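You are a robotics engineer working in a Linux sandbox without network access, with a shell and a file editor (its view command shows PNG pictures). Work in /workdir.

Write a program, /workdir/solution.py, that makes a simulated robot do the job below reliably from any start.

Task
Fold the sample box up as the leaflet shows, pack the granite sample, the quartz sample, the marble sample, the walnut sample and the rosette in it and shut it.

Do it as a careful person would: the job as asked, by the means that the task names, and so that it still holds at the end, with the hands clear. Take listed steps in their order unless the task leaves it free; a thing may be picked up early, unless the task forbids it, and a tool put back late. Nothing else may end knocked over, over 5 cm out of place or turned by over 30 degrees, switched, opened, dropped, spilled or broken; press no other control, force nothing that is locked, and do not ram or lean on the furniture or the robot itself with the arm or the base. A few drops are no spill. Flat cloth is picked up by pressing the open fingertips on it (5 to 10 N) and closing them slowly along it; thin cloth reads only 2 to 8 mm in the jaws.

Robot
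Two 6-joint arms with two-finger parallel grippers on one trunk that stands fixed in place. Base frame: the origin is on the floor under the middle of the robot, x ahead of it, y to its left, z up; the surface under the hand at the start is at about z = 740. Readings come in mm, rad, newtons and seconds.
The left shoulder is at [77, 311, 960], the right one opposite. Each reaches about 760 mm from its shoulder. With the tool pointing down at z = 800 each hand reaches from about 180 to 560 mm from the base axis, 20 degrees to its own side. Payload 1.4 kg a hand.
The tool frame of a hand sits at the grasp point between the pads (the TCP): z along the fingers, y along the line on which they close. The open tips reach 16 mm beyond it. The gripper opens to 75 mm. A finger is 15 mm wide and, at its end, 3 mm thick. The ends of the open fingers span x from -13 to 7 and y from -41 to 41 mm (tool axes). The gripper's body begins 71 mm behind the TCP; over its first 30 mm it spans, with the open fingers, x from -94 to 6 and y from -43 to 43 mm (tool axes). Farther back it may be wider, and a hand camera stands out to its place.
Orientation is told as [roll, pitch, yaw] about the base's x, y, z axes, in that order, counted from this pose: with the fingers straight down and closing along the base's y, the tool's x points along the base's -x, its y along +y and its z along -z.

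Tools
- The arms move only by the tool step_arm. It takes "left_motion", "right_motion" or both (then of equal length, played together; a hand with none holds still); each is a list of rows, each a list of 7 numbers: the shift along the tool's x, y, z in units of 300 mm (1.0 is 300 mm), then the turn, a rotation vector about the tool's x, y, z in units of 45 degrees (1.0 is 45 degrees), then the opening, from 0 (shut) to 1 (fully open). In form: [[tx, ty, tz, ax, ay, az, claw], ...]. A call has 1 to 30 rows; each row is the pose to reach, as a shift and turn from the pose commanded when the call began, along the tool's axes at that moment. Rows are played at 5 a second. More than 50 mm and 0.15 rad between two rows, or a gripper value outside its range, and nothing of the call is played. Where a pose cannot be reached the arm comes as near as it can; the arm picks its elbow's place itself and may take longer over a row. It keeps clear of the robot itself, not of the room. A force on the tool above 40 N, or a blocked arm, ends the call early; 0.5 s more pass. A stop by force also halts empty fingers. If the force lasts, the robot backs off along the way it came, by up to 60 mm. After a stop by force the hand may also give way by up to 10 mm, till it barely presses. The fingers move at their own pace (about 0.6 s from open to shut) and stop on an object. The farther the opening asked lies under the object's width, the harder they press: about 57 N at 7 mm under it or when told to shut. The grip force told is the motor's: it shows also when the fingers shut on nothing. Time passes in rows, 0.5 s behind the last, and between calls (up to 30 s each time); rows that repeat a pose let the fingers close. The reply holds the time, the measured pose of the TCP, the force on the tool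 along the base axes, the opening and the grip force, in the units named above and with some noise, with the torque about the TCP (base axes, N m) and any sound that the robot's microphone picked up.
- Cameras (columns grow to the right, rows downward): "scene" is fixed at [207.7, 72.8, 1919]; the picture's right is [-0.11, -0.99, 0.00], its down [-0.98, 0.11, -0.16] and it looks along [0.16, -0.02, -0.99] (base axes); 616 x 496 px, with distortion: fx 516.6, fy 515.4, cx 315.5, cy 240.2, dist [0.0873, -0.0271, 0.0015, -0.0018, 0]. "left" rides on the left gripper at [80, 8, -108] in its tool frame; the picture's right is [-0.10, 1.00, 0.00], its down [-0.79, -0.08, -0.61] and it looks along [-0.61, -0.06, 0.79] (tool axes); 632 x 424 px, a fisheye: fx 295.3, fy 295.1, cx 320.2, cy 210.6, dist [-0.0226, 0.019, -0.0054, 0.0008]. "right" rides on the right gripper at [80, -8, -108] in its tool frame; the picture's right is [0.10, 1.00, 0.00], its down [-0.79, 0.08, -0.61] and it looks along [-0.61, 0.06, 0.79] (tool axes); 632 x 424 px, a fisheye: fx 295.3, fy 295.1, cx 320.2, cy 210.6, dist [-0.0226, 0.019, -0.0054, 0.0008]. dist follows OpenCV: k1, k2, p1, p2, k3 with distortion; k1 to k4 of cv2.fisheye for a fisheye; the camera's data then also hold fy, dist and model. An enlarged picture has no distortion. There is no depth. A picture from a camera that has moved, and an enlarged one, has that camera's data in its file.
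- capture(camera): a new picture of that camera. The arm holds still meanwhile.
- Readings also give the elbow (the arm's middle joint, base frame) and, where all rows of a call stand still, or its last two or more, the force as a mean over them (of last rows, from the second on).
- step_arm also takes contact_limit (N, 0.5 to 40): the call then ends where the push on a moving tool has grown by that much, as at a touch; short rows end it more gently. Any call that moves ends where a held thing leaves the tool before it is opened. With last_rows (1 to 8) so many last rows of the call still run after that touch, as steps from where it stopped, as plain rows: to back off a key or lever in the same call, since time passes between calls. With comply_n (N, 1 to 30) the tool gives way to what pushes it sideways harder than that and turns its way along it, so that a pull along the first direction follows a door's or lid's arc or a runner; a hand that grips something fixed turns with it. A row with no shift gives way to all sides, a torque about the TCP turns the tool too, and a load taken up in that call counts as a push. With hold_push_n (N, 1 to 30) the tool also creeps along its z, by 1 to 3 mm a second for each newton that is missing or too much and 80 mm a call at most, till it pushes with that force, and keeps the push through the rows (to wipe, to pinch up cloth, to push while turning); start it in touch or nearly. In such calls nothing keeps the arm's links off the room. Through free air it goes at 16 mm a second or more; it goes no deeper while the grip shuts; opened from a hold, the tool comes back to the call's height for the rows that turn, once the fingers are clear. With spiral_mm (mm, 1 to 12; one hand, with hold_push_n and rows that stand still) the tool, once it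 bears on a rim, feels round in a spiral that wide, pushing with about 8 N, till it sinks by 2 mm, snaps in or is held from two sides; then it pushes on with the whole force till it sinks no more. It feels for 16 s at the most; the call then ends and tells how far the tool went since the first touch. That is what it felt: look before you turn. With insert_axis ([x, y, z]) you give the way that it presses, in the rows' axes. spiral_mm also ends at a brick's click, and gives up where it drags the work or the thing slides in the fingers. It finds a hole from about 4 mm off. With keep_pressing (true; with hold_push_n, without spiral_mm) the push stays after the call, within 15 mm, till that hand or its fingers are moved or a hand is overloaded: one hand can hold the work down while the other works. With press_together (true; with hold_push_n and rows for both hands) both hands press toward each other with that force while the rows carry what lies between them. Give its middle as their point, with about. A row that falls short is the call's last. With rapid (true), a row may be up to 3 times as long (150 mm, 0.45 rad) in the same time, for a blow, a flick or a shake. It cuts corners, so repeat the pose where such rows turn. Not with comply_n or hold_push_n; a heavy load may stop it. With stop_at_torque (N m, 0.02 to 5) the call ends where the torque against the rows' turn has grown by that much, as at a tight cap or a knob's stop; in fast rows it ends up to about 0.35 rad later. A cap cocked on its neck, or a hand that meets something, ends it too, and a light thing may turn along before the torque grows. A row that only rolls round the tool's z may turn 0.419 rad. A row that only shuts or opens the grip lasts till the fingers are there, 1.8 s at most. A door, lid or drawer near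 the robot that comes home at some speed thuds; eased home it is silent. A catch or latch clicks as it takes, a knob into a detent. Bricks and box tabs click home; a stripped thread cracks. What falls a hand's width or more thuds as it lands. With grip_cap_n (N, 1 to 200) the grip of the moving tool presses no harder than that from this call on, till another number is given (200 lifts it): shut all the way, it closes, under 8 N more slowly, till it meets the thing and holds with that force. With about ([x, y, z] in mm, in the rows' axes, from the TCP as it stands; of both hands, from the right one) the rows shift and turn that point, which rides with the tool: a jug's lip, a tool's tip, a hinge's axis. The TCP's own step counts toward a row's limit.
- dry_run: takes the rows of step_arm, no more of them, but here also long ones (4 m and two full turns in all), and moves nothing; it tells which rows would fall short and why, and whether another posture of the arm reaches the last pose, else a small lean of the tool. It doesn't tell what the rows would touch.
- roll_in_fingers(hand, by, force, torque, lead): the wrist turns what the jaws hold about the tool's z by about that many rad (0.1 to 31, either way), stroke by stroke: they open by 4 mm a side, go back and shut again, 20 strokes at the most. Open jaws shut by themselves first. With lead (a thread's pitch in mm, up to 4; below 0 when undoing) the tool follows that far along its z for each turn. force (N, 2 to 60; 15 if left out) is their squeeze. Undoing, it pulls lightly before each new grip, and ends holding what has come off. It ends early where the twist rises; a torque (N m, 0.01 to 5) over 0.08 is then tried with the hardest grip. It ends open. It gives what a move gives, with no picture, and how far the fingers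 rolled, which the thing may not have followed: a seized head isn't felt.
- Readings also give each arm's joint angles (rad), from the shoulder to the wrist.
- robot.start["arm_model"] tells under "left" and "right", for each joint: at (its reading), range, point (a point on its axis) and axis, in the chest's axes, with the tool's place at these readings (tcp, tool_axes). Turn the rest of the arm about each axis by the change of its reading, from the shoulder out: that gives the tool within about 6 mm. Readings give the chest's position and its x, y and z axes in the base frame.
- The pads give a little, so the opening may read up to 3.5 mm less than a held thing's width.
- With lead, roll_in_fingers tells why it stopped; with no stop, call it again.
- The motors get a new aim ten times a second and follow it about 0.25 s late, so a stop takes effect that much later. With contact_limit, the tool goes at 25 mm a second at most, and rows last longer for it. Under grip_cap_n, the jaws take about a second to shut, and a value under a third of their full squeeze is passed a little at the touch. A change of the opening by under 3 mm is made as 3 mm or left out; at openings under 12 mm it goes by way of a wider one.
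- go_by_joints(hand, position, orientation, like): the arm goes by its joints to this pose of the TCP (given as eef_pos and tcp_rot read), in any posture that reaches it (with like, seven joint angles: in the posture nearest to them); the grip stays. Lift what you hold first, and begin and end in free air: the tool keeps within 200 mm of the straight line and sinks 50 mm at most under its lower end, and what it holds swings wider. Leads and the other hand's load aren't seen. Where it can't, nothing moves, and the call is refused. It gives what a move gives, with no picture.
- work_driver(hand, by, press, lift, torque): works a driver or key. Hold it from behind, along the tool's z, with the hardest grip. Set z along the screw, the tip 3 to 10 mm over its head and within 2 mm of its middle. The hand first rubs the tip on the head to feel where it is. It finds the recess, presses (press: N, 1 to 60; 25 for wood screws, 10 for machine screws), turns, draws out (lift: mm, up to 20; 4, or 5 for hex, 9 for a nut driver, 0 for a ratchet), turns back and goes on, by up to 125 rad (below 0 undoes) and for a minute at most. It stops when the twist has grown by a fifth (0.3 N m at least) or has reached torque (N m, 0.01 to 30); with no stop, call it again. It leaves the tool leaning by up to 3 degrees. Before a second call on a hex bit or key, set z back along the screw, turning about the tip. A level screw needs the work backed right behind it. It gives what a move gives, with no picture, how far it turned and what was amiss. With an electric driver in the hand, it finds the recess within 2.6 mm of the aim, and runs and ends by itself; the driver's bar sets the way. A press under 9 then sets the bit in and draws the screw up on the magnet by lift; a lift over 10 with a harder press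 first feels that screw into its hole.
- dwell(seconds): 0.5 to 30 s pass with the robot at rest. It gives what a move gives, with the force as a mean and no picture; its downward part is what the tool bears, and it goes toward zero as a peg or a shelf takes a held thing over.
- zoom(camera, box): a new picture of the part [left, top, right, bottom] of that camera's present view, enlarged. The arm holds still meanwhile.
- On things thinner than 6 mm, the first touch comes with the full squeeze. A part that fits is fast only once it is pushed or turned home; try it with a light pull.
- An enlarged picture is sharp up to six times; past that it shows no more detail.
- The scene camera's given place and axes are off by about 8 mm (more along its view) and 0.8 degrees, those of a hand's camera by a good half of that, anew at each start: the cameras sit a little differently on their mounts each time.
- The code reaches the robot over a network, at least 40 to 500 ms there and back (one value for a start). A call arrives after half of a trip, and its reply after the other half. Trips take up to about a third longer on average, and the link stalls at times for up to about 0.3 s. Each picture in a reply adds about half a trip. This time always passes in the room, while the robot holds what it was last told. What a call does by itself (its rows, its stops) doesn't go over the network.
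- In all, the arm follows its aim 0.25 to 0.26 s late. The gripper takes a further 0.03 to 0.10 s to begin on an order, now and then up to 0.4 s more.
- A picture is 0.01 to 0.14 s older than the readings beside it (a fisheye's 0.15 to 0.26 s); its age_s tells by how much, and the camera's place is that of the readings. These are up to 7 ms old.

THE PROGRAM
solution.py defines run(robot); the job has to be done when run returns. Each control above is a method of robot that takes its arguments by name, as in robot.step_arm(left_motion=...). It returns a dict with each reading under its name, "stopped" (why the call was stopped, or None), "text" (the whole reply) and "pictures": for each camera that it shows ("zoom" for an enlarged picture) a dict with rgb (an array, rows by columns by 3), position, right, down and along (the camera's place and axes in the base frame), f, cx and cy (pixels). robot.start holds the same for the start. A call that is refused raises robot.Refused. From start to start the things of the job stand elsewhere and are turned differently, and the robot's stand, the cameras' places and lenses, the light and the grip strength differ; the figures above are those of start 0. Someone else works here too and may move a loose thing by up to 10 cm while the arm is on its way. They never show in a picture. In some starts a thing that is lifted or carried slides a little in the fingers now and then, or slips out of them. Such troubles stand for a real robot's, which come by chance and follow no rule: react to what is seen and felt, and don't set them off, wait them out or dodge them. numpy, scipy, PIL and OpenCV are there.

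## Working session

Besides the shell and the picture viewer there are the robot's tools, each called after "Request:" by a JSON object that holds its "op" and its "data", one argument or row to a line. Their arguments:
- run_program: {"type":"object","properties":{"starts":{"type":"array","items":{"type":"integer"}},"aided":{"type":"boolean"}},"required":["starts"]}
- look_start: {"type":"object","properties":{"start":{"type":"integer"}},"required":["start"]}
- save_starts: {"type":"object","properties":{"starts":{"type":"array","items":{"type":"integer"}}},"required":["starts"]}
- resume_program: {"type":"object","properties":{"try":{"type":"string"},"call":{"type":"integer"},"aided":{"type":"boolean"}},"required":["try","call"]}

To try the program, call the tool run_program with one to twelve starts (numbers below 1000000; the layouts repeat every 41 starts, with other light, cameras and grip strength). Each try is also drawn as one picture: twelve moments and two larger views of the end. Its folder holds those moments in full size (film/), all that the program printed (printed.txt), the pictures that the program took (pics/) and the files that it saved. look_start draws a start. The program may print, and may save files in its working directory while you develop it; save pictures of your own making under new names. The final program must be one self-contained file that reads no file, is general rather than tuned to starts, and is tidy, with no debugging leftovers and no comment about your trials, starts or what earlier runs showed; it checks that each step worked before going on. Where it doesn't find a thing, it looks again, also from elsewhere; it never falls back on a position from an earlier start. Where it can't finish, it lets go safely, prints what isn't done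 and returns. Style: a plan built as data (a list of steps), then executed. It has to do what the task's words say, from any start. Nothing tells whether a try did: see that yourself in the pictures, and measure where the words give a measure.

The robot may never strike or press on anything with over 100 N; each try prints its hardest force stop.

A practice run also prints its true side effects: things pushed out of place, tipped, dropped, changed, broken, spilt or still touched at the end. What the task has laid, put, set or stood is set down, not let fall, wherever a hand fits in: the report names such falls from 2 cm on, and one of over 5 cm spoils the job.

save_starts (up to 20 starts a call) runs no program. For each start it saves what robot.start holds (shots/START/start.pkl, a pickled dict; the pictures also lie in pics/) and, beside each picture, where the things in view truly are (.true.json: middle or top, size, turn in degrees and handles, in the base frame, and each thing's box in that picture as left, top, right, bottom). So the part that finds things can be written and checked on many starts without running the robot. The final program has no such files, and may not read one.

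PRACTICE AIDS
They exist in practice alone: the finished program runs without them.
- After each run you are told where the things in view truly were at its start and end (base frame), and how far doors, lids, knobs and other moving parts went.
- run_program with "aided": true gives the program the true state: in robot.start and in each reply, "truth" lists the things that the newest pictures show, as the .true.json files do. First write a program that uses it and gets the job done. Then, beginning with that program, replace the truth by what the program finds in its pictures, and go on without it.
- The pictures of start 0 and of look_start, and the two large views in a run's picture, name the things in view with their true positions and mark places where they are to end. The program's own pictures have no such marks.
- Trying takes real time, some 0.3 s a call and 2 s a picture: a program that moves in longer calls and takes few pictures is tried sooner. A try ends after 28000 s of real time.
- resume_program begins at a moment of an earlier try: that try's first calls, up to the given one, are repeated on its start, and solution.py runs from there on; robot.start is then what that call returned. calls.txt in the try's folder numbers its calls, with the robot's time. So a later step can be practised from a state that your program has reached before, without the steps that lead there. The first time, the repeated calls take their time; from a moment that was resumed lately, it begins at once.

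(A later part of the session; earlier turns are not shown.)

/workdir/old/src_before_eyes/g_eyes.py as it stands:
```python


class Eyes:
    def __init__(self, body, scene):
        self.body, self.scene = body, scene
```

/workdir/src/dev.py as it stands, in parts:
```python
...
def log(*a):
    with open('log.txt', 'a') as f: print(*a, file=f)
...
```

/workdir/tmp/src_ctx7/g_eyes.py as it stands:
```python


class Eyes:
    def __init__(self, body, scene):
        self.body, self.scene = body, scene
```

View /workdir/runs/100_start43/film.png

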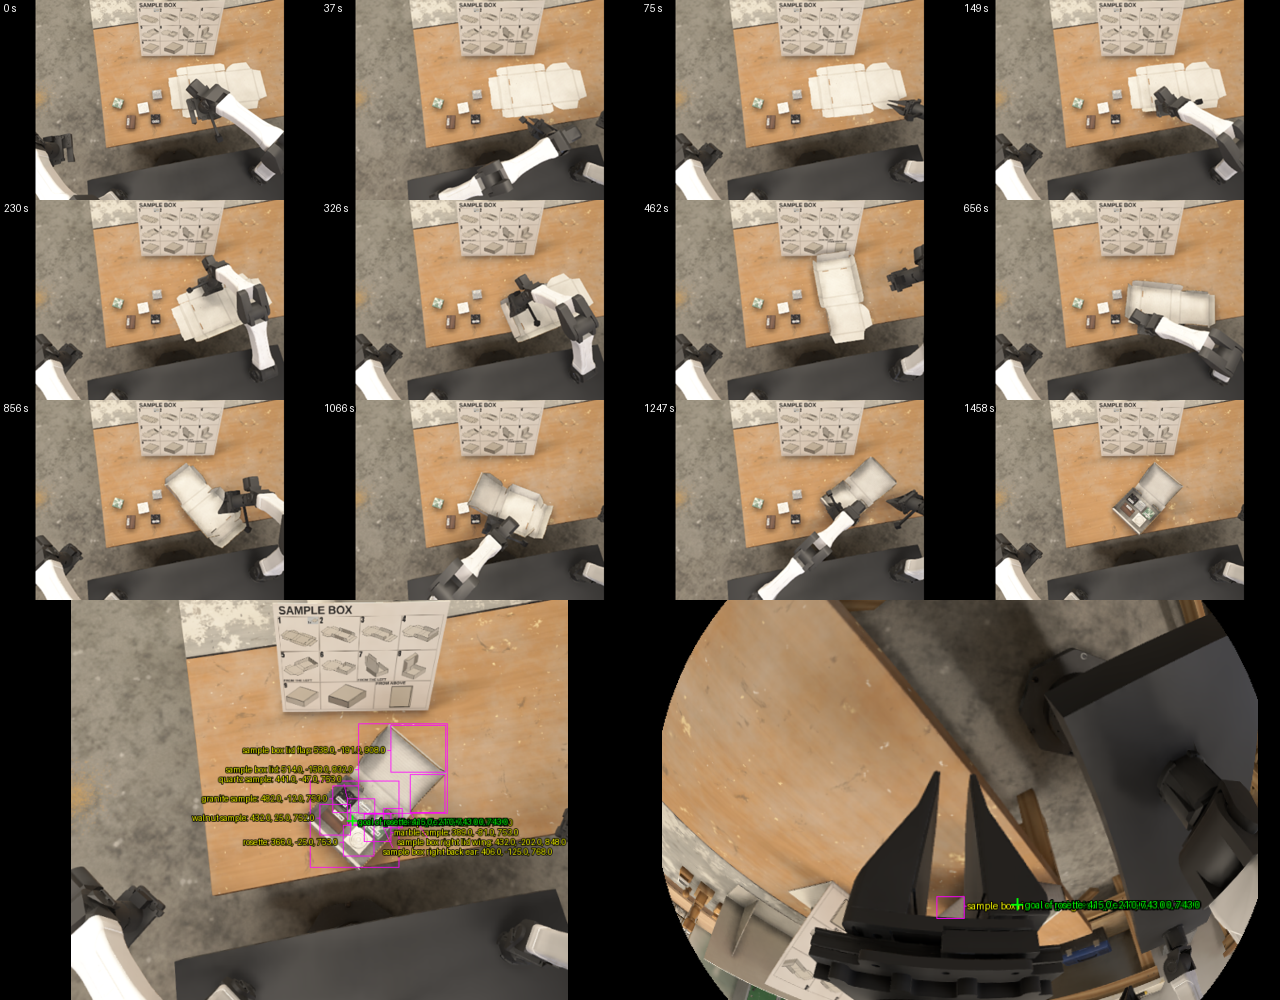

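```bash
cd /workdir; cat > lg.sh <<'E'
#!/bin/bash
# lg.sh RUN FROMSTEP [N]
sed -n "/\] step $2 /,\$p" runs/$1/log.txt | grep -v 'glance . ok' | sed 's/inspect/I/; s/ sample//g; s/ t=-1//; s/  */ /g' | cut -c1-190 | head -${3:-60}
E
cat > mv.sh <<'E'
#!/bin/bash
awk -v a=$2 -v b=$3 '$1>=a && $1<=b' runs/$1/moves.txt | sed 's/  */ /g; s/\[ /[/g; s/\.[0-9]*\([] ]\)/\1/g' | cut -c1-130
E
chmod +x lg.sh mv.sh; ./lg.sh 100_start39 9; ./lg.sh 100_start59 20;  sed -n '/^def follow_box/,$p' src/g_eyes.py
```

```text
[209 cpu=49] step 9 crease the left lid wing
 begin r Flip(side=1,tilt=0,span=44)
 #219 I x1 box [ 350. -177. -165.] err -0,1/1.0 LW=13
[219 cpu=51] step 10 crease the left lid wing
 begin r Bend(top=124,widt=43,side=1,tilt=15,rest=13,stri=0,lean=8,dept=7)
 #228 I x1 box [ 346. -177. -167.] err -1,2/0.4 LW=15
[228 cpu=53] step 10 crease the left lid wing (try 2)
 begin r Bend(top=124,widt=43,side=1,tilt=0,rest=15,stri=0,lean=8,dept=11)
 #237 I x1 box [ 341. -174. -168.] err -1,1/0.6 LW=11
[237 cpu=55] step 10 crease the left lid wing (try 3)
 begin r Bend(top=124,widt=43,side=-1,tilt=0,rest=13,stri=0,lean=8,dept=9)
 #246 I x1 box [ 336. -171. -170.] err 1,1/0.7 LW=10
[246 cpu=57] step 10 crease the left lid wing (try 4)
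 begin r Bend(top=124,widt=43,side=1,tilt=0,rest=13,stri=0,lean=8,dept=9)
 #261 I x2 box [ 334. -168. -172.] err -0,0/1.0 LW=10
[261 cpu=62] ABORT step 10 crease the left lid wing: Trouble('failed')

[428 cpu=252] step 20 fold the front wall up
 carry l 35 [ 373. -162. -131.] -> [433. -92. -41.]
 #437 I x1 box [439. -90. -41.] err 2,-0/0.7
 begin r Raise(side=-1,tilt=-15,star=0,rest=64) Hold(pres=18)
 #450 I x1 box [440. -90. -41.] err 3,-1/0.6 FW=34(36)
[450 cpu=275] step 21 roll the inner wall in
 carry l 33 [440. -90. -41.] -> [ 440. -90. -101.]
 #458 I x1 box [ 440. -81. -101.] err 4,-0/0.5
 carry r 20 [ 440. -90. -101.] -> [ 410. -195. -161.]
 #466 I x1 box [ 412. -196. -161.] err -1,0/0.4
 begin l Roll(side=-1,alon=-58,tilt=0,rest=35) Hold(pres=18)
 #494 I x3 box [ 422. -221. -166.] err -2,2/0.8 FW=36(36) WT=7(-0!) IW=54(61!)
[494 cpu=307] step 21 roll the inner wall in (try 2)
 carry r 20 [ 422. -221. -166.] -> [ 422. -151. -151.]
 #502 I x1 box [ 428. -155. -152.] err -2,1/0.3 WT=7(-0!) IW=55(61!)
 begin l Roll(side=-1,alon=-58,tilt=12,rest=34) Hold(pres=18)
 #603 I x3 box [ 420. -150. -152.] err 1,1/-0.2 FW=84 WT=100 IW=90(66!) BW=37(37) RS=64(66) RFE=82(80) LS=71 LFE=85
[603 cpu=335] step 21 roll the inner wall in (try 3)
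 #608 glance l FAILED moved 0,0/-0.0 err -1,0/-0.1
 #611 I x1 box [ 422. -150. -152.] err -0,2/0.1 IW=90(66!) LFE=79(74!)
 begin l Roll(side=-1,alon=-58,tilt=12,rest=60) Hold(pres=18)
 #708 I x3 box [ 422. -146. -155.] err -1,1/0.6 FW=97(54!) WT=103(30!) IW=83(66!) BW=36(36) RS=65(68) RFE=94(78!) LS=70 LFE=96
[708 cpu=355] ABORT step 21 roll the inner wall in: Trouble('failed')

def follow_box(sights, shape, prior, doubt, wide):
    """Fits the box to pictures; gives its state, the doubt that is left and the share of its edges that is borne out."""
    starts = [prior]
    if wide:
        states = around(prior, (0, 144, 12), (1, 144, 12), (2, 45, 5))
        card = card_points(dict(zip(JOINTED, prior[6:])))
        places = state_poses(states).spread(card[::len(card) // 110])
        fit = sum(s.at(s.clear_of(shape.scene.behind_leaflet) * (s.white - 2 * s.table), places).sum(1) for s in sights)
        starts += peaks(states, fit, (25, 11), 5)
    found = []
    for start in starts:
        states = around(start, (0, 20, 4), (1, 20, 4), (2, 6, 2))
        fit = scores(sights, Rigid(shape, start), states, 3, 2) - unlikely(states[:, :3] - prior[:3], doubt[:3]).sum(1)
        found.append((fit.max(), states[fit.argmax()]))
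    best = None
    for rough, state in sorted(found, key=lambda f: -f[0])[:2]:
        if best and (rough < 0.6 * max(f[0] for f in found) or norm(state[:2] - best[1][:2]) < 6):
            break
        state, left = settle_box(sights, shape, state, prior, doubt, wide)
        score = scores(sights, shape, state[None], 1.6)[0] - unlikely(state - prior, doubt).sum()
        best = (score, state, left) if best is None or score > best[0] else best
    merit, shown = borne_out(sights, shape, best[1])
    return best[1], best[2], merit.sum() / (5 + shown.sum())


FOLLOWS = {"back wall": "lid", "lid": "lid flap", "front wall": "wall top", "wall top": "inner wall"}


def settle_box(sights, shape, state, prior, doubt, wide):
    """Tries each doubtful crease at all its angles and draws the whole onto the edges."""
    spread = np.zeros(len(state))

    def drawn(state):
        return polish(sights, shape, state, np.where(np.abs(state - prior) > 2 * doubt, state, prior), doubt)

    state, left = drawn(state)
    for _ in range(2 if wide else 0):
        merit, shown = (a.sum(0) for a in borne_out(sights, shape, state))
        amiss = np.bincount(shape.own, 0.5 * shown - merit, len(PANELS))[1:] > 1
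        amiss = {name for name, bad in zip(JOINTED, amiss) if bad}
        for _ in range(3):
            amiss |= {PANELS[name].parent for name in amiss if name != "floor"}
        for i, name in enumerate(JOINTED, 6):
            if name not in amiss and doubt[i] < 6:
                continue
            angles = np.r_[state[i], np.arange(-60 if name == "lid" else -4, 160 if "lid " in name else 126, 1.5)]
            states = np.tile(state, (len(angles), 1))
            states[:, i] = angles
            if name in FOLLOWS:
                level = states.copy()
                level[:, 6 + JOINTED.index(FOLLOWS[name])] -= angles - state[i]
                states = np.r_[states, level]
            fit = scores(sights, shape, states, 2.2) - unlikely(states - prior, doubt).sum(1)
            state, weight = states[fit.argmax()], np.exp((fit - fit.max()) / 1.2)
            spread[i] = np.sqrt(np.average((states[:, i] - state[i]) ** 2, weights=weight))
        state, left = drawn(state)
    return state, np.minimum(np.maximum(left, spread), np.maximum(doubt, np.abs(state - prior)))
```

```bash
cd /workdir; ./mv.sh 100_start59 466 545; echo; ./mv.sh 100_start43 451 490;  sed -n '/^class Roll/,/^class Swing/p' src/e_strokes.py
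```

```text
469 r tip [-0 19 3] goal [-5 20 4] F [-0 -0 18] w 0.0/0 g 45 
472 l tip [-63 -75 67 ] goal [-58 -69 73] F [0 -9 5 ] w 74.9/75 g 0 
473 l tip [-64 -74 65] goal [-58 -69 71] F [-0 -6 0] w 69.5/70 g 2 
474 l tip [-65 -72 65] goal [-58 -64 71] F [1 -9 2] w 69.9/70 g 4 
475 l tip [-66 -70 65] goal [-58 -61 71] F [0 -10 2] w 69.9/70 g 5 
476 l tip [-70 -81 44] goal [-58 -71 50] F [-0 -7 6] w 52.1/24 g 57 
477 l tip [-69 -81 39] goal [-58 -70 50] F [0 -10 3] w 52.1/24 g 56 
478 l tip [-68 -80 39] goal [-58 -70 50] F [-3 -3 2] w 52.1/24 g 57 
479 l tip [-67 -79 37] goal [-58 -69 50] F [1 -8 9] w 52.1/24 g 58 
480 l tip [-67 -77 37] goal [-58 -61 50] F [1 -16 13] w 52.1/24 g 58 
481 l tip [-68 -73 37] goal [-58 -55 50] F [0 -17 16 ] w 52.1/24 g 57 
482 l tip [-69 -70 37] goal [-58 -52 50] F [2 -20 17] w 52.1/24 g 57 
483 l tip [-61 -130 80] goal [-58 -128 82] F [-1 3 -4] w 74.9/75 g 0 
484 r tip [-3 22 90] goal [-5 20 90] F [1 -1 -3] w 0.0/0 g 45 
498 r tip [80 6 26] goal [79 6 26] F [2 0 1] w 2.3/0 g 59 
499 r tip [116 46 87] goal [115 45 86] F [0 1 -3] w 44.1/44 g 0 
505 r tip [0 19 3] goal [-5 20 4] F [0 0 19] w 0.0/0 g 45 
508 l tip [-64 -74 68] goal [-58 -69 73] F [0 -9 2] w 74.9/75 g 0 
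509 l tip [-64 -73 66] goal [-58 -69 71] F [1 -6 1] w 70.3/70 g 1 
510 l tip [-65 -70 65] goal [-58 -65 71] F [-0 -6 1 ] w 70.3/70 g 1 
511 l tip [-66 -73 56] goal [-58 -75 50] F [-0 -2 4] w 23.9/24 g 1 
512 l tip [-65 -71 55 ] goal [-58 -74 50] F [0 -5 5 ] w 24.3/24 g 1 
513 l tip [-64 -71 54] goal [-58 -74 50] F [0 -1 3] w 24.3/24 g 2 
514 l tip [-63 -70 51] goal [-58 -73 50] F [-1 -1 3] w 24.3/24 g 3 
515 l tip [-64 -75 52] goal [-58 -79 50] F [-1 0 6] w 24.3/24 g 3 
516 r tip [-5 21 91] goal [-5 20 90] F [-0 -0 -2 ] w 0.0/0 g 44 
518 r tip [-94 53 32] goal [-93 50 32] F [-5 0 0] w 2.7/0 g 52 
519 r tip [-107 51 90 ] goal [-108 50 91] F [1 0 -2] w 44.1/44 g 0 
521 r tip [94 1 32] goal [93 0 32] F [3 0 10] w 2.7/0 g 60 
522 l tip [-60 -61 54] goal [-58 -65 47] F [-2 0 9] w 49.4/48 g 2 
523 r tip [111 0 91 ] goal [111 0 90] F [0 -0 -2] w 44.5/44 g 0 
525 r tip [72 106 96] goal [68 110 99] F [1 0 -2 ] w 0.0/0 g 46 
526 l tip [-60 -61 54] goal [-58 -66 50 ] F [0 -1 12] w 38.8/38 g 2 
528 l tip [-60 -61 52] goal [-58 -66 49] F [0 0 12] w 38.8/38 g 2 
530 l tip [-60 -61 51] goal [-58 -66 47] F [-0 -2 16] w 37.6/37 g 11 
532 l tip [-60 -61 50] goal [-58 -66 46] F [-0 -0 15] w 36.9/36 g 7 
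534 l tip [-60 -61 49] goal [-58 -67 45] F [-0 -2 14] w 36.9/36 g 6 
536 l tip [-59 -61 47] goal [-58 -67 44] F [-0 -1 15 ] w 36.5/35 g 5 
538 l tip [-59 -61 46] goal [-58 -67 43] F [0 -1 14] w 36.5/35 g 4 
540 l tip [-60 -62 45] goal [-58 -67 41] F [0 -1 15] w 35.0/34 g 11 
542 l tip [-61 -67 39] goal [-58 -77 16] F [3 -7 25] w 25.1/0 g 59 
543 l tip [-61 -69 39] goal [-58 -77 16] F [4 -5 25] w 21.7/0 g 59 
544 l tip [-61 -69 37] goal [-58 -77 16] F [4 -3 28] w 22.4/0 g 7 

454 r tip [-0 20 3] goal [-5 20 4] F [-1 0 18] w 0.0/0 g 38 
457 l tip [-56 -72 68] goal [-58 -69 73] F [-0 -4 -1] w 75.1/75 g 0 
458 l tip [-56 -72 66] goal [-58 -69 71] F [-0 -4 0] w 71.3/70 g 1 
459 l tip [-57 -69 64] goal [-58 -65 71] F [0 -6 1 ] w 71.3/70 g 1 
460 l tip [-57 -72 55] goal [-58 -75 50] F [1 -3 4] w 24.3/24 g 1 
461 l tip [-57 -72 54] goal [-58 -75 50] F [0 -1 0] w 24.6/24 g 2 
462 l tip [-57 -72 52] goal [-58 -74 50] F [-0 -1 3 ] w 24.3/24 g 2 
463 l tip [-57 -71 50] goal [-58 -74 50] F [1 -2 5] w 24.6/24 g 3 
464 l tip [-57 -77 51] goal [-58 -79 50] F [-0 0 8] w 24.6/24 g 3 
465 r tip [-5 18 92] goal [-5 20 90] F [1 -0 -3 ] w 0.0/0 g 38 
467 r tip [-94 51 31] goal [-93 50 32] F [-5 0 -0] w 2.7/0 g 42 
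468 r tip [-106 49 90] goal [-106 50 91] F [6 0 -0] w 44.3/44 g 0 
470 r tip [96 -2 31] goal [93 -4 32] F [3 2 7] w 2.7/0 g 51 
471 l tip [-55 -60 52] goal [-58 -65 47] F [0 -3 10] w 48.9/48 g 4 
472 r tip [111 -3 90] goal [111 -4 91 ] F [3 -3 -1] w 44.0/44 g 0 
474 r tip [70 106 96] goal [68 110 99] F [-1 4 -0] w 0.0/0 g 35 
475 l tip [-54 -63 50] goal [-58 -66 50] F [-0 -1 13] w 39.4/38 g 8 
477 l tip [-54 -63 47] goal [-58 -67 45] F [-0 -1 14] w 37.8/36 g 9 
479 l tip [-53 -68 37] goal [-58 -67 42] F [-0 -2 14] w 34.6/34 g 2 
481 l tip [-52 -71 31] goal [-58 -71 31] F [-0 -2 17] w 28.4/26 g 16 
483 l tip [-53 -80 24] goal [-58 -77 16] F [1 2 26] w 8.9/0 g 39 
484 l tip [-54 -80 24] goal [-58 -77 16] F [1 -1 25] w 8.4/0 g 51 
485 l tip [-56 -81 24] goal [-58 -77 16] F [1 -2 26 ] w 8.9/0 g 9 
487 l tip [-54 -80 23] goal [-58 -77 16] F [1 -1 27] w 8.4/0 g 50 
488 l tip [-54 -80 23] goal [-58 -77 16] F [0 -2 27] w 9.2/0 g 8 
490 r tip [124 153 109] goal [123 153 109] F [-1 2 -1] w 0.0/0 g 35 
class Roll(Stroke):
    """One finger stands the front wall up and backs it; the other rolls the inner wall down over the ears.
    The palm then presses the tabs into their slots."""

    LEVER, PALM_TILT = 35.0, -28.0
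    touches = ("front wall", "wall top", "inner wall", "right front ear", "left front ear", "right side", "left side")
    moves, beside = {"front wall": 90, "inner wall": 78}, [slice(0, 4), slice(3, 4), slice(3, 4), slice(3, 5), slice(4, 7)]

    def __init__(self, angles, side, along, tilt):
        self.side, self.along, self.tilt, self.rest = side, side * along, tilt, min(angles["front wall"], 60)
        self.lead, self.cost = 0.0, abs(tilt) / 5

    @classmethod
    def kinds(cls, angles):
        return [cls(angles, s, a, t) for s in (1, -1) for a in (42, 58) for t in (-12, 0, 12)]

    def at(self, y, z, lean, gap, back=(0, 0), lead=(0, 0), tilt=None, speed=80, **how):
        """The backing pad's tip is at (y, z); `back` and `lead` are the two fingers' forces."""
        tips = [vec(0, k * self.side * gap / 2, 16) for k in (1, -1)]
        pose = tool(vec(self.along, y + self.lead, z), rz(-90) @ across(lean, self.side, self.tilt if tilt is None else tilt), tips[0])
        return To(pose, gap, [(vec(0, *f), tip) for f, tip in zip((back, lead), tips)], speed, **how)

    def behind(self, angle, clear=0.0, out=0.0, gap=OPEN, **how):
        along, normal = vec(-cos(angle), sin(angle)), vec(sin(angle), cos(angle))
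        force = 0.08 * (angle - self.rest) * normal
        return self.at(*(vec(-81.6, 1.5) + (38 + out) * along - (1.5 + clear) * normal), 65, gap, force, **how)

    def land(self):
        return [self.behind(self.rest, 10, 62), self.behind(self.rest, 14, 30, speed=150), self.behind(self.rest, 12)]

    def stand(self):
        return [self.behind(a) for a in np.linspace(self.rest, 86, 6)]

    def beak(self, gap=24, load=1.0):
        return self.at(-84, 40, 65 - 8 * load, gap, (4 + 1.2 * load, -3.5 * load), (0, -9 * load), rows=4)

    def over(self, height, lean, gap, back=0.0, press=0.0, reach=LEVER, **how):
        """The leading tip is over the inner wall, `reach` inside the front wall."""
        return self.at(reach - 81.6 - gap * cos(lean), height - gap * sin(lean), lean, gap, (back, 0), (0, -press), **how)

    def roll(self):
        return [self.at(-84, 40, 60, 48, (4, -1), rows=4), self.over(80, 48, 56, 4, rows=3), self.over(66, 40, 49, 4, 3, rows=3),
                self.over(62, 38, 48, 2, 9, rows=3)]

    def push(self, height, press):
        """The fork narrows as it sinks, so that the leading tip stays on the inner wall's face."""
        lean, gap = np.interp(height, (35, 55), (8, 15)), np.interp(height, (25, 35, 45, 55), (20, 28, 34, 38))
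        return self.at(-84.5, height - gap * sin(lean), lean, gap, lead=(0, -press), tilt=self.PALM_TILT, rows=4)

    def palm(self, height, press=0.0, gap=0.0, **how):
        corner, pose = vec(-80, 0, -71), tool(vec(self.along, -77.5, 0), rz(-90) @ across(0, self.side, self.PALM_TILT))
        return To(pose.shifted(UP * (56 + height - (pose @ corner)[2])), gap, [(-press * UP, corner)], **how)

    def leave(self):
        return [self.palm(0), self.palm(2, gap=70, rows=3), self.palm(30, gap=70), self.at(-116, 90, 10, 70)]

    def keys(self):
        return (self.land()[::2] + [self.stand()[-1], self.beak(), self.roll()[-1], self.push(55, 24)]
                + [self.palm(0, 30, 12), self.leave()[-1]])


def lid_point(back, opening, along, depth=0.0):
    """A point `along` the lid from its hinge and `depth` under it; `opening` is the lid's slope above the rim."""
    return (vec(0, 81.6, 1.5) + 51 * vec(0, cos(back), sin(back)) + along * vec(0, -cos(opening), sin(opening))
            - depth * vec(0, sin(opening), cos(opening)))


SHUT_FINGERS = np.array([(x, y, -z) for z in np.arange(0, 36.0) for x in (6, -6 - z) for y in (-3 - z / 5.6, 3 + z / 5.6)])


def back_wall_at(angles, opening):
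    """A push on the lid brings the back wall upright before the lid's own crease gives."""
    return min(angles["back wall"] + 0.9 * (180 - angles["back wall"] - angles["lid"] - opening), 90)


class Swing(Stroke):
```

```bash
cd /workdir; ./lg.sh 100_start60 25 24 | cut -c1-120; ./lg.sh 100_start61 22 50 | cut -c1-120; sed -n '/^class Take/,$p' src/e_strokes.py
```

```text
[537 cpu=230] step 25 pack the walnut
 #539 spot wal [-1.5 -2.6] err [-2.8 -0.8] [243.0, 105.0, 749.0]
 held wal w 44.2 [ 1.2 -0.3 0.2] [ 0.1 -0.1 0.1]
 #546 spot wal [-1.2 2.8] err [-2.2 -0.5] [337.0, 6.0, 752.0]
[546 cpu=231] step 26 pack the rosette
 slide rosette () False
 slide rosette (np.float64(116.86483543943675),) False
[546 cpu=231] step 26 pack the rosette (try 2)
 slide rosette () False
 slide rosette (np.float64(116.86483543943675),) False
[546 cpu=231] step 26 pack the rosette (try 3)
 slide rosette () False
 slide rosette (np.float64(116.86483543943675),) False
[546 cpu=232] step 26 pack the rosette (try 4)
 slide rosette () False
 slide rosette (np.float64(116.86483543943675),) False
[546 cpu=232] step 26 pack the rosette (try 5)
 slide rosette () False
 slide rosette (np.float64(116.86483543943675),) False
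[546 cpu=232] step 26 pack the rosette (try 6)
 slide rosette () False
 slide rosette (np.float64(116.86483543943675),) False
[546 cpu=233] step 26 pack the rosette (try 7)
 slide rosette () False
[533 cpu=206] step 22 pack the granite
 carry r 13 [ 406. -182. -161.] -> [ 346. -42. -131.]
 #541 I x1 box [ 339. -43. -131.] err -2,-1/0.2 RFE=80(90!)
 #544 spot gra [-1. 5.4] err [0.2 4. ] [475.0, 129.0, 750.0]
 held gra w 49.7 [-1.8 0.3 1.1] [-0. -1.5 -0.1]
 #551 spot gra [-2.4 1.2] err [-1.8 0.8] [401.0, -23.0, 753.0]
[551 cpu=210] step 23 pack the quartz
 #553 spot qua [-0.5 -2.4] err [-0. 1.1] [295.0, 166.0, 750.0]
 held qua w 49.7 [-0.8 0.3 0.5] [-0. -1.2 -0.1]
 #560 spot qua [3.8 8.3] err [5.5 8.4] [367.0, -64.0, 753.0]
[560 cpu=211] step 23 pack the quartz (try 2)
 carry l 33 [ 339. -42. -131.] -> [519. 238. -86.]
 #568 I x1 box [514. 237. -86.] err -7,-1/-0.0 IW=106(100!) LFE=100(90!)
 #570 spot qua None None [552.0, 235.0, 753.0]
 #597 hunt ros [235. 288. 29.] mar [363. 298. 36.] wal [201. 171. -35.]
 #601 I x1 box [515. 235. -86.] err -4,-0/0.2 LFE=99(90!)
 #601 spot qua [30.5 6. ] err [-2. 6.4] [552.0, 235.0, 753.0]
[601 cpu=236] step 23 pack the quartz (try 3)
 carry l 41 [515. 235. -86.] -> [ 365. -10. -146.]
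 #609 I x1 box [ 377. -10. -143.] err -1,3/-0.6 RFE=80(90!)
 #611 spot qua None None [398.0, -33.0, 753.0]
 #638 hunt ros [235. 288. 29.] mar [319. 278. -13.] wal [200. 170. -35.]
 #642 I x1 box [ 375. -7. -143.] err -1,-1/-0.1 LFE=102(90!)
 #642 spot qua [ 21.5 -23.2] err [2.2 3.3] [398.0, -33.0, 753.0]
[642 cpu=258] step 23 pack the quartz (try 4)
 carry l 13 [ 375. -7. -143.] -> [495. 273. -98.]
 #650 I x1 box [487. 273. -97.] err -6,1/0.1
 #652 spot qua None None [522.0, 265.0, 753.0]
 #679 hunt ros [235. 288. 29.] mar [329. 296. 23.] wal [201. 171. -35.]
 #683 I x1 box [487. 271. -97.] err -3,1/-0.5 RFE=80(90!) LFE=102(90!)
 #683 spot qua [31.2 -1.3] err [1. 4.7] [522.0, 265.0, 753.0]
[683 cpu=282] step 23 pack the quartz (try 5)
 carry l 13 [487. 271. -97.] -> [ 367. -9. -157.]
 #691 I x1 box [ 372. -13. -155.] err -3,0/-0.0 RFE=80(90!)
 #693 spot qua None None [387.0, -41.0, 753.0]
 #720 hunt ros [235. 288. 29.] mar [327. 302. 24.] wal [201. 171. -35.]
 #724 I x1 box [ 372. -12. -155.] err -3,-0/-0.1
 #724 spot qua [ 14.3 -28.8] err [2.7 0.5] [387.0, -41.0, 753.0]
[724 cpu=306] step 23 pack the quartz (try 6)
 carry l 13 [ 372. -12. -155.] -> [492. 268. -95.]
 #732 I x1 box [485. 260. -94.] err -4,1/-0.1 RFE=81(90!)
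 #734 spot qua None None [520.0, 256.0, 753.0]
 #761 hunt ros [235. 288. 29.] mar [326. 310. 35.] wal [200. 171. -35.]
 #765 I x1 box [485. 260. -94.] err -4,1/-0.3 RFE=80(90!)
 #765 spot qua [32.3 -3. ] err [1.6 1.9] [520.0, 256.0, 753.0]
[765 cpu=331] step 23 pack the quartz (try 7)
 carry l 13 [485. 260. -94.] -> [ 365. -20. -154.]
 #773 I x1 box [ 365. -20. -152.] err -3,1/-0.1 RFE=79(90!)
 #775 spot qua None None [382.0, -47.0, 753.0]
 #802 hunt ros [234. 288. 29.] mar [323. 312. 38.] wal [192. 161. -50.]
class Take(Stroke):
    """Grips a sample across its width, in the sample's frame."""

    FORCE, TILTS = 35, (0, 12, 22)

    def __init__(self, name, quarter, tilt):
        self.width, self.tilt = SAMPLES[name][1], tilt
        turn = rz(90 * quarter)
        self.grip = tool(turn @ vec(0, -3 * sin(tilt), 4 + 6 * sin(tilt)), turn @ across(0, 1, tilt))
        self.cost = abs(tilt - 10) / 6

    @classmethod
    def kinds(cls, name):
        quarters = (1, 3) if SAMPLES[name][0] > SAMPLES[name][1] else range(4)
        return [cls(name, *how) for how in product(quarters, cls.TILTS)]

    def at(self, height, gap=0.0, **how):
        return To(self.grip.shifted(height * UP), gap, [], **how)

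    def keys(self):
        return [self.at(68, OPEN), self.at(0, OPEN)]


class Put(Take):
    """Sets a sample down at its place in the box."""

    hands = ("left",)

    def __init__(self, name, quarter, tilt):
        super().__init__(name, quarter, tilt)
        self.place = Pose((*PLACES[name][:2], CARD))
        self.grip = self.place @ self.grip

    @classmethod
    def kinds(cls, name):
        return [cls(name, *how) for how in product((1, 3) if PLACES[name][2] == "y" else (0, 2), cls.TILTS)]

    def keys(self):
        return [self.at(65, self.width), self.at(0, self.width + 6)]


class Slide(Stroke):
    """The shut fingers lean over a sample, bear on its far top edge and draw it along; in the sample's frame."""

    PRESS = 3.0

    def __init__(self, name, heading, length, lean, camera):
        half, self.way = vec(*SAMPLES[name][:2]) / 2, vec(cos(heading), sin(heading), 0)
        self.edge = UP * SAMPLES[name][2] - self.way * ((half / (np.abs(self.way[:2]) + 1e-6)).min() + 2)
        self.length, self.R = length, upright(heading + camera, lean, heading)
        self.touch = vec(0, 5.5 * np.sign(-self.R[2, 1]), 16 - min(10 / cos(lean), 16))
        self.cost = abs(wrap(heading, 90)) / 2 + abs(lean - 40) / 5 + length / 40

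    @classmethod
    def kinds(cls, name):
        return [cls(name, *how) for how in product(range(0, 360, 15), (40, 75, 110, 150), (25, 40, 55), (90, -90))]

    def at(self, along, height=0.0, press=0.0, **how):
        return To(tool(self.edge + along * self.way + height * UP, self.R, self.touch), 0, [(-press * UP, self.touch)], **how)

    def draw(self):
        return [self.at(-4, 8), self.at(-2, 0, self.PRESS, speed=40), self.at(self.length, 0, self.PRESS, speed=80), To(rows=2)]

    def leave(self):
        return [self.at(self.length - 5, 6), self.at(self.length - 15, 55)]

    def keys(self):
        return [self.at(-4, 50), self.at(-4), self.at(self.length), self.leave()[-1]]
```

```bash
cd /workdir; sed -n '/^class Scene/,$p' src/f_room.py
```

```text
class Scene:
    """What is known of the table and the things on it."""

    def __init__(self, arms):
        self.arms = arms
        self.corners = self.edge = self.leaflet = self.box = None    # the table's corners, and its near edge
        self.angles = dict.fromkeys(PANELS, 0.0)
        self.samples, self.packed = {}, {}    # poses on the table, and in the frame of the box

    def off_furniture(self, points):
        return np.minimum(outside(points, *CHEST), outside(self.leaflet.inv() @ points, *LEAFLET) if self.leaflet else 999)

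    def behind_leaflet(self, eye, points):
        board = self.leaflet.inv()
        return through(board @ eye, board @ points, LEAFLET[0] * (1, 1, 0) - 8, LEAFLET[1] + 8)

    def off_samples(self, points, without=()):
        """The level distance from the samples on the table, for points that are low enough to meet them."""
        gaps = [norm(points[..., :2] - place.p[:2]) - SAMPLE_RADIUS for name, place in self.samples.items() if name not in without]
        return np.where(points[..., 2] < TABLE_Z + 35, np.min(gaps + [np.full(points.shape[:-1], 999.0)], 0), 999.0)

    def box_room(self, boxes):
        points = boxes.spread(card_points(self.angles)[::3])
        return np.minimum(np.min([self.off_furniture(points), self.off_samples(points), points[..., 0] - 125], (0, -1)),
                          -outside(boxes.p[..., :2], *self.corners) - 45)

    def aims(self, hand, poses, pushes):
        """The joint angles that are commanded for the tool to exert these wrenches at these poses."""
        q = joints_for(hand, poses)
        return q - self.arms[hand].offset + GIVE * joint_torques(hand, q, pushes.reshape(q.shape))

    def swept(self, choice, hand, box, picks):
        """The arm's balls at each key, both where it is and where it aims."""
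        poses = box @ choice.poses[picks]
        return balls(hand, np.stack([joints_for(hand, poses), self.aims(hand, poses, choice.pushes[picks] @ box.R.T)], -2))

    def arm_room(self, hand, q):
        return np.minimum(2 * joint_room(q - self.arms[hand].offset), (self.off_furniture(balls(hand, q)) - BALL_RADII).min(-1))

    def room(self, choice, hand, frames, on_box=True):
        """The room of each kind of a stroke (rows) in each of the frames (columns)."""
        room = np.full((len(choice.strokes), len(frames.p)), -50.0)
        for i in np.flatnonzero(choice.clear > 0) if hand in choice.first.hands else ():
            poses = frames[:, None] @ choice.poses[i]
            q = joints_for(hand, poses)
            room[i] = 2 * joint_room(q).min(1)
            near = room[i] > 0
            if not near.any():
                continue
            poses, q = poses[near], q[near]
            loaded = self.aims(hand, poses, choice.pushes[i] @ np.swapaxes(frames.R[near, None], -1, -2))
            rooms = [self.arm_room(hand, q), 2 * joint_room(loaded) + 6,
                     choice.first.farthest + 20 - norm((poses.p - SHOULDER[hand])[..., :2])]
            if on_box:
                rooms += [np.where(poses.p[..., 2] < TABLE_Z + 30, poses.p[..., 0] - self.edge - choice.gaps[i] / 2, 99),
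                          self.off_samples(poses.p) - choice.gaps[i] / 2 + 15]
            room[i, near] = np.minimum(np.min(rooms, (0, 2)), choice.clear[i])
        return np.minimum(room, ROOMY)

    def promise(self, act, boxes):
        """The best score that the act's main stroke has with the box at each of these poses."""
        main = act.choices[0]
        return np.max([np.where(r > TIGHT, r - main.cost[:, None], -50) for r in (self.room(main, h, boxes) for h in HANDS)], (0, 1))

    def cast(self, act, box, on_box=True):
        best, main = Cast(), act.choices[0]
        for hand in HANDS:
            other, room = OTHER[hand], self.room(main, hand, box[None], on_box)[:, 0]
            order = [i for i in np.argsort(main.cost - room)[:8] if room[i] > 0]
            helping = []
            for choice in act.choices[1:] if order else ():
                own = self.room(choice, other, box[None])[:, 0]
                able = np.flatnonzero(own >= min(own.max(), 0.1))
                helping.append((able, own[able], choice.cost[able], self.swept(choice, other, box, able)))
            for i in order:
                body, picks, least, cost = self.swept(main, hand, box, i), [i], room[i], main.cost[i]
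                for (able, own, costs, others), keys in zip(helping, main.first.beside) if least - cost > best.score else ():
                    own = np.minimum(np.minimum(own, least), apart(others[:, :, None], body[keys]).min((1, 2, 3)) - 4)
                    j = np.argmax(np.where(own > TIGHT, own - costs / 2, own - 50))
                    picks, least, cost = picks + [able[j]], own[j], cost + costs[j] / 2
                score = least - cost - 30 * (least < TIGHT)
                if score > best.score and len(picks) == len(act.choices):
                    best = Cast(score, least, hand, picks)
        return best

    def sample_room(self, name, points):
        """How far a sample at these points would lie from everything else."""
        card = self.box @ card_points(self.angles)
        card = norm(points[..., None, :2] - card[card[:, 2] < TABLE_Z + 60, :2]).min(-1)
        return np.min([self.off_samples(points, (name,)), self.off_furniture(points + 20 * UP), card, -outside(points[..., :2], *self.corners)], 0) - SAMPLE_RADIUS

    def sample_rooms(self, name, strokes, hand):
        """The room that each of these strokes has on a sample on the table."""
        choice, place = Choice(strokes), self.samples[name]
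        room = self.room(choice, hand, place[None], False)[:, 0]
        others = {**self.samples, **{n: self.box @ p for n, p in self.packed.items()}}
        things = np.concatenate([self.box @ card_points(self.angles, ["floor"])] + [p @ sample_points(n) for n, p in others.items() if n != name])
        for i in np.flatnonzero(room > 0):
            room[i] = min(room[i], 3 * off_hand((place @ choice.poses[i]).inv().spread(things), choice.gaps[i, :, None]).min())
        return room

    def grips(self, name):
        """The best way to take a sample and to set it down in the box, or None."""
        takes, puts = Take.kinds(name), Put.kinds(name)
        rooms = zip(takes, self.sample_rooms(name, takes, "left")), zip(puts, self.room(Choice(puts, self.angles), "left", self.box[None])[:, 0])
        pairs = [(min(a, 15) + min(b, 15) - take.cost, take, put) for (take, a), (put, b) in product(*rooms)
                 if take.tilt == put.tilt and a > TIGHT and b > 0]
        return max(pairs, key=lambda pair: pair[0])[1:] if pairs else None

    def sliding(self, name, least_y):
        """The hand and the slide that bring a sample nearest to where it is handy and beyond `least_y`, or None."""
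        def awkward(p):
            reach = norm((p - SHOULDER["left"])[..., :2])
            return np.maximum(np.abs(reach - 370) - 80, 0) + np.maximum(310 - p[..., 0], 0) + np.maximum(least_y - p[..., 1], 0)

        place, slides = self.samples[name], Slide.kinds(name)
        ways = place.p + np.array([place.R @ s.way * s.length for s in slides])[:, None] * np.linspace(0.2, 1, 5)[:, None]
        free = self.sample_room(name, ways).min(1) > min(0, self.sample_room(name, place.p) - 1)
        gain = awkward(place.p) - awkward(ways[:, -1]) - [s.cost for s in slides]
        able = np.flatnonzero(free & (gain > 0))
        options = [(gain[i] + min(room, 15), hand, slides[i]) for hand in HANDS if len(able)
                   for i, room in zip(able, self.sample_rooms(name, [slides[i] for i in able], hand)) if room > TIGHT]
        return max(options, key=lambda option: option[0])[1:] if options else None

    def handles(self):
        """The grips for carrying; a side that is set upright would press the back wall down with its ear."""
        upright = (0,) if self.angles["back wall"] > 12 else (78, 92)
        return [s for side in SIDES for s in Pinch.kinds(side + " side", self.angles, upright)]

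    def carrying(self, act, wishes):
        """How to carry the box to where the act, and if it can be the wished ones, have room: [(hand, handle, poses)]."""
        here = vec(*self.box.p[:2], self.box.yaw())
        cells = np.stack(np.meshgrid(30.0 * np.arange(-11, 12), 35.0 * np.arange(-12, 13), 15.0 * np.arange(24), indexing="ij"), -1) + here
        boxes, start = on_table(*np.moveaxis(cells, -1, 0)), (11, 12, 0)
        free = (np.abs(cells[..., 0] - 420) < 200) & (np.abs(cells[..., 1] + 50) < 330)
        free[[0, -1]] = free[:, [0, -1]] = False
        free[free] = self.box_room(boxes[free]) > min(12, self.box_room(self.box) - 1)
        free[start] = True
        handles = Choice(self.handles(), self.angles)
        handles.clear[[s.rest < 45 for s in handles.strokes]] = -1
        able = np.zeros((1 + 2 * len(handles.strokes), *free.shape), bool)
        able[0] = free
        able[1:, free] = np.concatenate([self.room(handles, h, boxes[free]) for h in HANDS]) > 8
        node = np.full(able.shape, -1)
        node[able] = np.arange(able.sum())
        held = able.copy()
        held[0] = False
        links = [(np.broadcast_to(node[0], able.shape)[held], node[held], 4 + np.r_[0, handles.cost, handles.cost][np.nonzero(held)[0]] / 8)]
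        for step in list(product((-1, 0, 1), repeat=3))[:13]:
            beside = np.roll(node, step, (1, 2, 3))
            both = held & (beside >= 0)
            links.append((node[both], beside[both], np.full(both.sum(), 0.25 * norm(step))))
        a, b, length = (np.concatenate(column) for column in zip(*links))
        graph = csr_matrix((length, (a, b)), (able.sum(),) * 2)
        effort, before = csgraph.dijkstra(graph, False, node[0][start], return_predecessors=True)
        ends = np.flatnonzero(np.isfinite(effort[:free.sum()]))
        places, away = boxes[free][ends], cells[free][ends] - HOME
        bonus = np.minimum(self.box_room(places), 35) / 6 - effort[ends] - norm(away[:, :2]) / 80 - np.abs(wrap(away[:, 2])) / 30
        acts, weights = [act] + wishes, [1.0] + [0.7 ** k / 2 for k in range(len(wishes))]
        promise = [self.promise(a, places) for a in acts]
        bound = bonus + promise[0] + sum(w * np.maximum(p, -5) for w, p in zip(weights[1:], promise[1:]))
        best, end = -np.inf, None
        for k in np.argsort(-bound)[:250]:
            if bound[k] <= best or promise[0][k] < -40:
                break
            total = bound[k]
            for a, w, p in zip(acts, weights, promise):
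                if total > best and len(a.choices) > 1 and p[k] > -40:
                    cast, floor = self.cast(a, places[k]), -np.inf if a is act else -5
                    total += w * (max(cast.score if cast.room > TIGHT else -np.inf, floor) - max(p[k], floor))
            if total > best:
                best, end = total, ends[k]
        if end is None:
            return None
        path, spots = [], np.argwhere(able)
        while end >= 0:
            path, end = [spots[end]] + path, before[end]
        count = len(handles.strokes)
        return [(HANDS[(layer - 1) // count], (layer - 1) % count, [boxes[tuple(s[1:])] for s in run])
                for layer, run in groupby(path, lambda s: s[0]) if layer]
```

```bash
cd /workdir; sed -n 1,200p src/b_arm.py | grep -v '^$'; grep -A12 '^SAMPLES' src/c_box.py; sed -n '/^class Hold/,/^class Twist/p;/^class Pinch/,/^class Roll/p' src/e_strokes.py | grep -v '^$'
```

```text
# ------------------------------------------------------------------ motion
FRICTION_LAG = vec(0.17, 0.36, 0.23, 0.17, 0.23, 0.17)    # degrees that a joint trails its aim
GIVE = np.degrees(1 / vec(80, 80, 80, 10, 10, 10))        # degrees per N m that a joint yields
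SAG = vec(0, 0.035, 0.04, 0.35, 0.1, 0)                   # the same for what the readings don't show
LONGEST_LAG, LAG_PER_NEWTON = 42.0, 4.0                   # mm; an arm that trails its aim by more counts as blocked,
WIDEST_LAG = 8.4                                          # and so does one whose big joints trail by more degrees
OPEN = 75.0
TIP = vec(0, 0, 16)
NO_PUSH = np.zeros(6)
def camera_pose(picture):
    R = np.c_[picture["right"], picture["down"], picture["along"]]
    return Pose(picture["position"], Rotation.from_matrix(R).as_matrix())
class Arm:
    """One arm. Poses are true ones: the readings corrected by the calibration."""
    def __init__(self, name, start):
        self.name = name
        self.offset = np.zeros(6)
        self.read(start)
        self.mount_told = self.told.inv() @ camera_pose(start["pictures"][name])
        self.mount = self.mount_told
        self.gap, self.in_doubt = OPEN, False
        self.aim_at_reading()
    def read(self, reply):
        n = self.name
        self.told = Pose(reply[n + "_eef_pos"], Rotation.from_euler("xyz", reply[n + "_tcp_rot"]).as_matrix() @ TOOL_DOWN)
        self.q = joints_for(n, self.told)
        self.width, self.grip = reply[n + "_gripper_width"], reply[n + "_grip_force"]
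        self.force = np.array(reply[n + "_wrist_force"])
    def aim_at_reading(self):
        self.aim, self.q_goal, self.lead, self.push = self.told, self.q, np.zeros(6), NO_PUSH
    def recover_aim(self):
        """At rest in free air: where the arm is well off its goal after a stop, so is the commanded pose."""
        off = tool_at(self.name, self.q_goal).inv() @ self.told
        if norm(off.p) > 3.5 or norm(log_rot(off.R)) > 0.025:
            self.aim = self.aim @ off
        self.in_doubt = False
    def bend(self, q):
        return self.offset + SAG * weight_torques(self.name, q)
    def pose_at(self, q):
        return tool_at(self.name, q + self.bend(q))
    @property
    def pose(self):
        return self.pose_at(self.q)
    @property
    def goal(self):
        return self.pose_at(self.q_goal)
    def solve(self, goal):
        """The joint readings at which the tool truly has this pose."""
        q = joints_for(self.name, goal)
        return q - self.bend(q)
    def next_aim(self, goal, push):
        """The pose to command so that the tool gets to `goal` and exerts the wrench `push`."""
        q = self.solve(goal)
        self.lead = np.clip(self.lead + 3 * (q - self.q_goal), -FRICTION_LAG, FRICTION_LAG)
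        self.q_goal, self.push = q, push
        give = GIVE * joint_torques(self.name, q, push)
        excess = norm(tool_at(self.name, q + give).p - tool_at(self.name, q).p) - LAG_PER_NEWTON * norm(push[:3])
        q = q + self.lead + give / max(1, excess / LONGEST_LAG, np.abs(give[:3]).max() / WIDEST_LAG)
        return tool_at(self.name, np.clip(q, LOWEST + 0.2, HIGHEST - 0.2))
class To:
    """A waypoint: pose, opening (mm) and loads; what is left out stays as it was.
    A load is a force (N) that the tool is to exert and the point of the tool where it does so."""
    def __init__(self, pose=None, gap=None, loads=None, speed=150.0, rows=1):
        self.pose, self.gap, self.loads, self.speed, self.rows = pose, gap, loads, speed, rows
    def placed(self, frame):
        return To(self.pose and frame @ self.pose, self.gap,
                  self.loads and [(frame.R @ force, point) for force, point in self.loads], self.speed, self.rows)
    def wrench(self, pose):
        return sum((np.r_[force, np.cross(pose.R @ point, force)] for force, point in self.loads), NO_PUSH)
class Body:
    """Both arms and the cameras."""
    def __init__(self, robot):
        self.robot = robot
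        self.arms = {h: Arm(h, robot.start) for h in HANDS}
        self.heard = ""
    def take(self, reply):
        self.heard += str(reply.get("heard") or "")
        for arm in self.arms.values():
            arm.read(reply)
        return reply
    def wait(self, seconds):
        self.take(self.robot.dwell(seconds=seconds))
    @staticmethod
    def rows_of(arm, way):
        pose, gap, push, rows = arm.goal, arm.gap, arm.push, []
        for to in way:
            end = to.pose or pose
            end_gap = gap if to.gap is None else float(np.clip(to.gap, 0, OPEN))
            end_push = push if to.loads is None else to.wrench(end)
            travel, turn = norm(end.p - pose.p), norm(log_rot(end.R @ pose.R.T))
            loading = norm(end_push[:3]) - norm(push[:3])
            n = int(np.ceil(max(to.rows, travel / (to.speed / 5), turn / (to.speed / 1500), loading / 3, -loading / 8) - 1e-6))
            for t in np.arange(1, n + 1) / n:
                rows.append((pose.towards(end, t), gap + t * (end_gap - gap), push + t * (end_push - push)))
            pose, gap, push = end, end_gap, end_push
        return rows
    def move(self, ways, frame=None, **options):
        """Plays waypoints, {hand: [waypoint, ...]}, given in `frame`; returns why it was stopped, or None."""
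        rows = {h: self.rows_of(self.arms[h], [to.placed(frame) if frame else to for to in way]) for h, way in ways.items()}
        longest = vec(47, 0.14) * (3 if options.get("rapid") else 1)
        aims = [{h: (self.arms[h].aim, self.arms[h].gap) for h in rows}]
        for i in range(max(len(r) for r in rows.values())):
            last, new = aims[-1], {}
            for h, r in rows.items():
                pose, gap, push = r[min(i, len(r) - 1)]
                new[h] = (self.arms[h].next_aim(pose, push), gap)
            steps = [last[h][0].inv() @ new[h][0] for h in rows]
            n = int(max((vec(norm(d.p), norm(log_rot(d.R))) / longest).max() for d in steps)) + 1
            aims += [{h: (last[h][0].towards(new[h][0], k / n), new[h][1]) for h in rows} for k in range(1, n + 1)]
        for first in range(1, len(aims), 30):
            motion = {}
            for h in rows:
                arm = self.arms[h]
                origin, motion[h + "_motion"] = arm.aim.inv(), []
                for arm.aim, arm.gap in (row[h] for row in aims[first:first + 30]):
                    d = origin @ arm.aim
                    motion[h + "_motion"].append([*(d.p / 300), *(log_rot(d.R) / (np.pi / 4)), arm.gap / OPEN])
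            reply = self.take(self.robot.step_arm(**motion, **options))
            for h in rows:
                self.arms[h].in_doubt |= any("out of reach" in key for key in reply)
            if reply["stopped"]:
                for arm in self.arms.values():
                    arm.in_doubt = True
                    arm.aim_at_reading()
                return reply["stopped"]
        return None
    def swing(self, hand, stops, gap=None):
        """Waypoints that take the arm by its joints through the joint angles `stops`."""
        arm, way = self.arms[hand], []
        q = arm.q_goal
        for end in np.clip(stops, LOWEST + 1, HIGHEST - 1):
            poses = tool_at(hand, q + np.outer(np.linspace(0, 1, 9), end - q))
            turn = sum(norm(log_rot(b @ a.T)) for a, b in zip(poses.R, poses.R[1:]))
            n = int(np.ceil(max(norm(np.diff(poses.p, axis=0)).sum() / 70, turn / 0.26)))
            way += [To(arm.pose_at(q + (end - q) * k / n), gap, [], speed=1000) for k in range(1, n + 1)]
            q = end
        return way
SAMPLES = {"granite sample": (50, 50, 20), "quartz sample": (50, 50, 20), "marble sample": (50, 50, 20),
           "walnut sample": (70, 45, 19), "rosette": (56, 56, 20)}
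PLACES = {"granite sample": (-56, 34, "y"), "quartz sample": (0, 34, "y"), "marble sample": (56, 34, "y"),
          "walnut sample": (-40, -29, "y"), "rosette": (42, -29, "x")}


def sample_points(name):
    """Points round the top of a sample, in its own frame."""
    length, width, height = SAMPLES[name]
    return np.array([(x * length / 2, y * width / 2, height) for x, y in product(np.linspace(-1, 1, 5), repeat=2)])
class Hold(Stroke):
    """The shut fingertips pressed on the floor of the box."""
    def __init__(self, place, camera, lean, toward, press):
        self.place, self.R, self.press = vec(*place, CARD), upright(camera, lean, toward), press
        self.corner = vec(6, 3, 16) * np.r_[-np.sign(np.round(self.R[2, :2], 2)), 1]
        self.cost = abs(lean - 20) / 4 + abs(place[0]) / 6
    @classmethod
    def kinds(cls, rows, press=18.0):
        return [cls((x, y), c + t, lean, t, press) for x in (-40, 0, 40) for y in rows for t in range(0, 360, 45)
                for lean, c in ((10, 0), (25, 0), (25, 45), (25, -45), (25, 90), (25, -90), (40, 75), (40, -75))]
    def at(self, height, press=0.0, **how):
        return To(tool(self.place + height * UP, self.R, self.corner), 0, [(-press * UP, self.corner)], **how)
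    def land(self):
        return [self.at(8), self.at(-1, speed=50), self.at(-1, self.press, speed=100)]
    def leave(self):
        return [self.at(-1), self.at(85)]
    def keys(self):
        return [self.at(85), self.at(0, self.press)]
class Twist(Stroke):
class Pinch(Stroke):
    """Pinches a side from above at an angle, to carry the box or to set the side upright."""
    def __init__(self, name, angles, along, side, tilt, angle):
        self.frame, self.side, self.tilt = PANELS[name].frame(along), side, tilt
        self.name, self.rest, self.angle = name, angles[name], max(angle, min(angles[name], 90))
        self.touches = (name, *(n for n in PANELS if PANELS[n].parent == name))
        self.cost = abs(tilt) / 3 + abs(along) / 30 + abs(self.angle - self.rest) / 8
    @classmethod
    def kinds(cls, name, angles, upright, places=(-50, 0, 50)):
        return [cls(name, angles, *how) for how in product(places, (1, -1), (-15, 0, 15, 30), upright)]
    def at(self, angle=None, gap=0.0, out=0.0, press=0.0, **how):
        place = vec(0, 0, CARD / 2 + out) + ry(-(angle or self.angle)) @ vec(47, 0, 0)
        return To(tool(place, across(90 - self.angle, self.side, self.tilt), vec(0, 0, 0)), gap, [(-press * UP, TIP)], **how).placed(self.frame)
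    def land(self, press=0.0):
        return [self.at(self.rest, 44, speed=100), self.at(gap=6, rows=4), self.at(), self.at(press=press, rows=3)]
    def leave(self):
        slack = (self.rest + self.angle) / 2
        return [self.at(rows=2), self.at(slack, 44, rows=3), self.at(slack, 44, 60)]
    def keys(self):
        return [self.at(self.rest, 44, 60), self.at(self.rest, 44), self.at()]
class Roll(Stroke):
```

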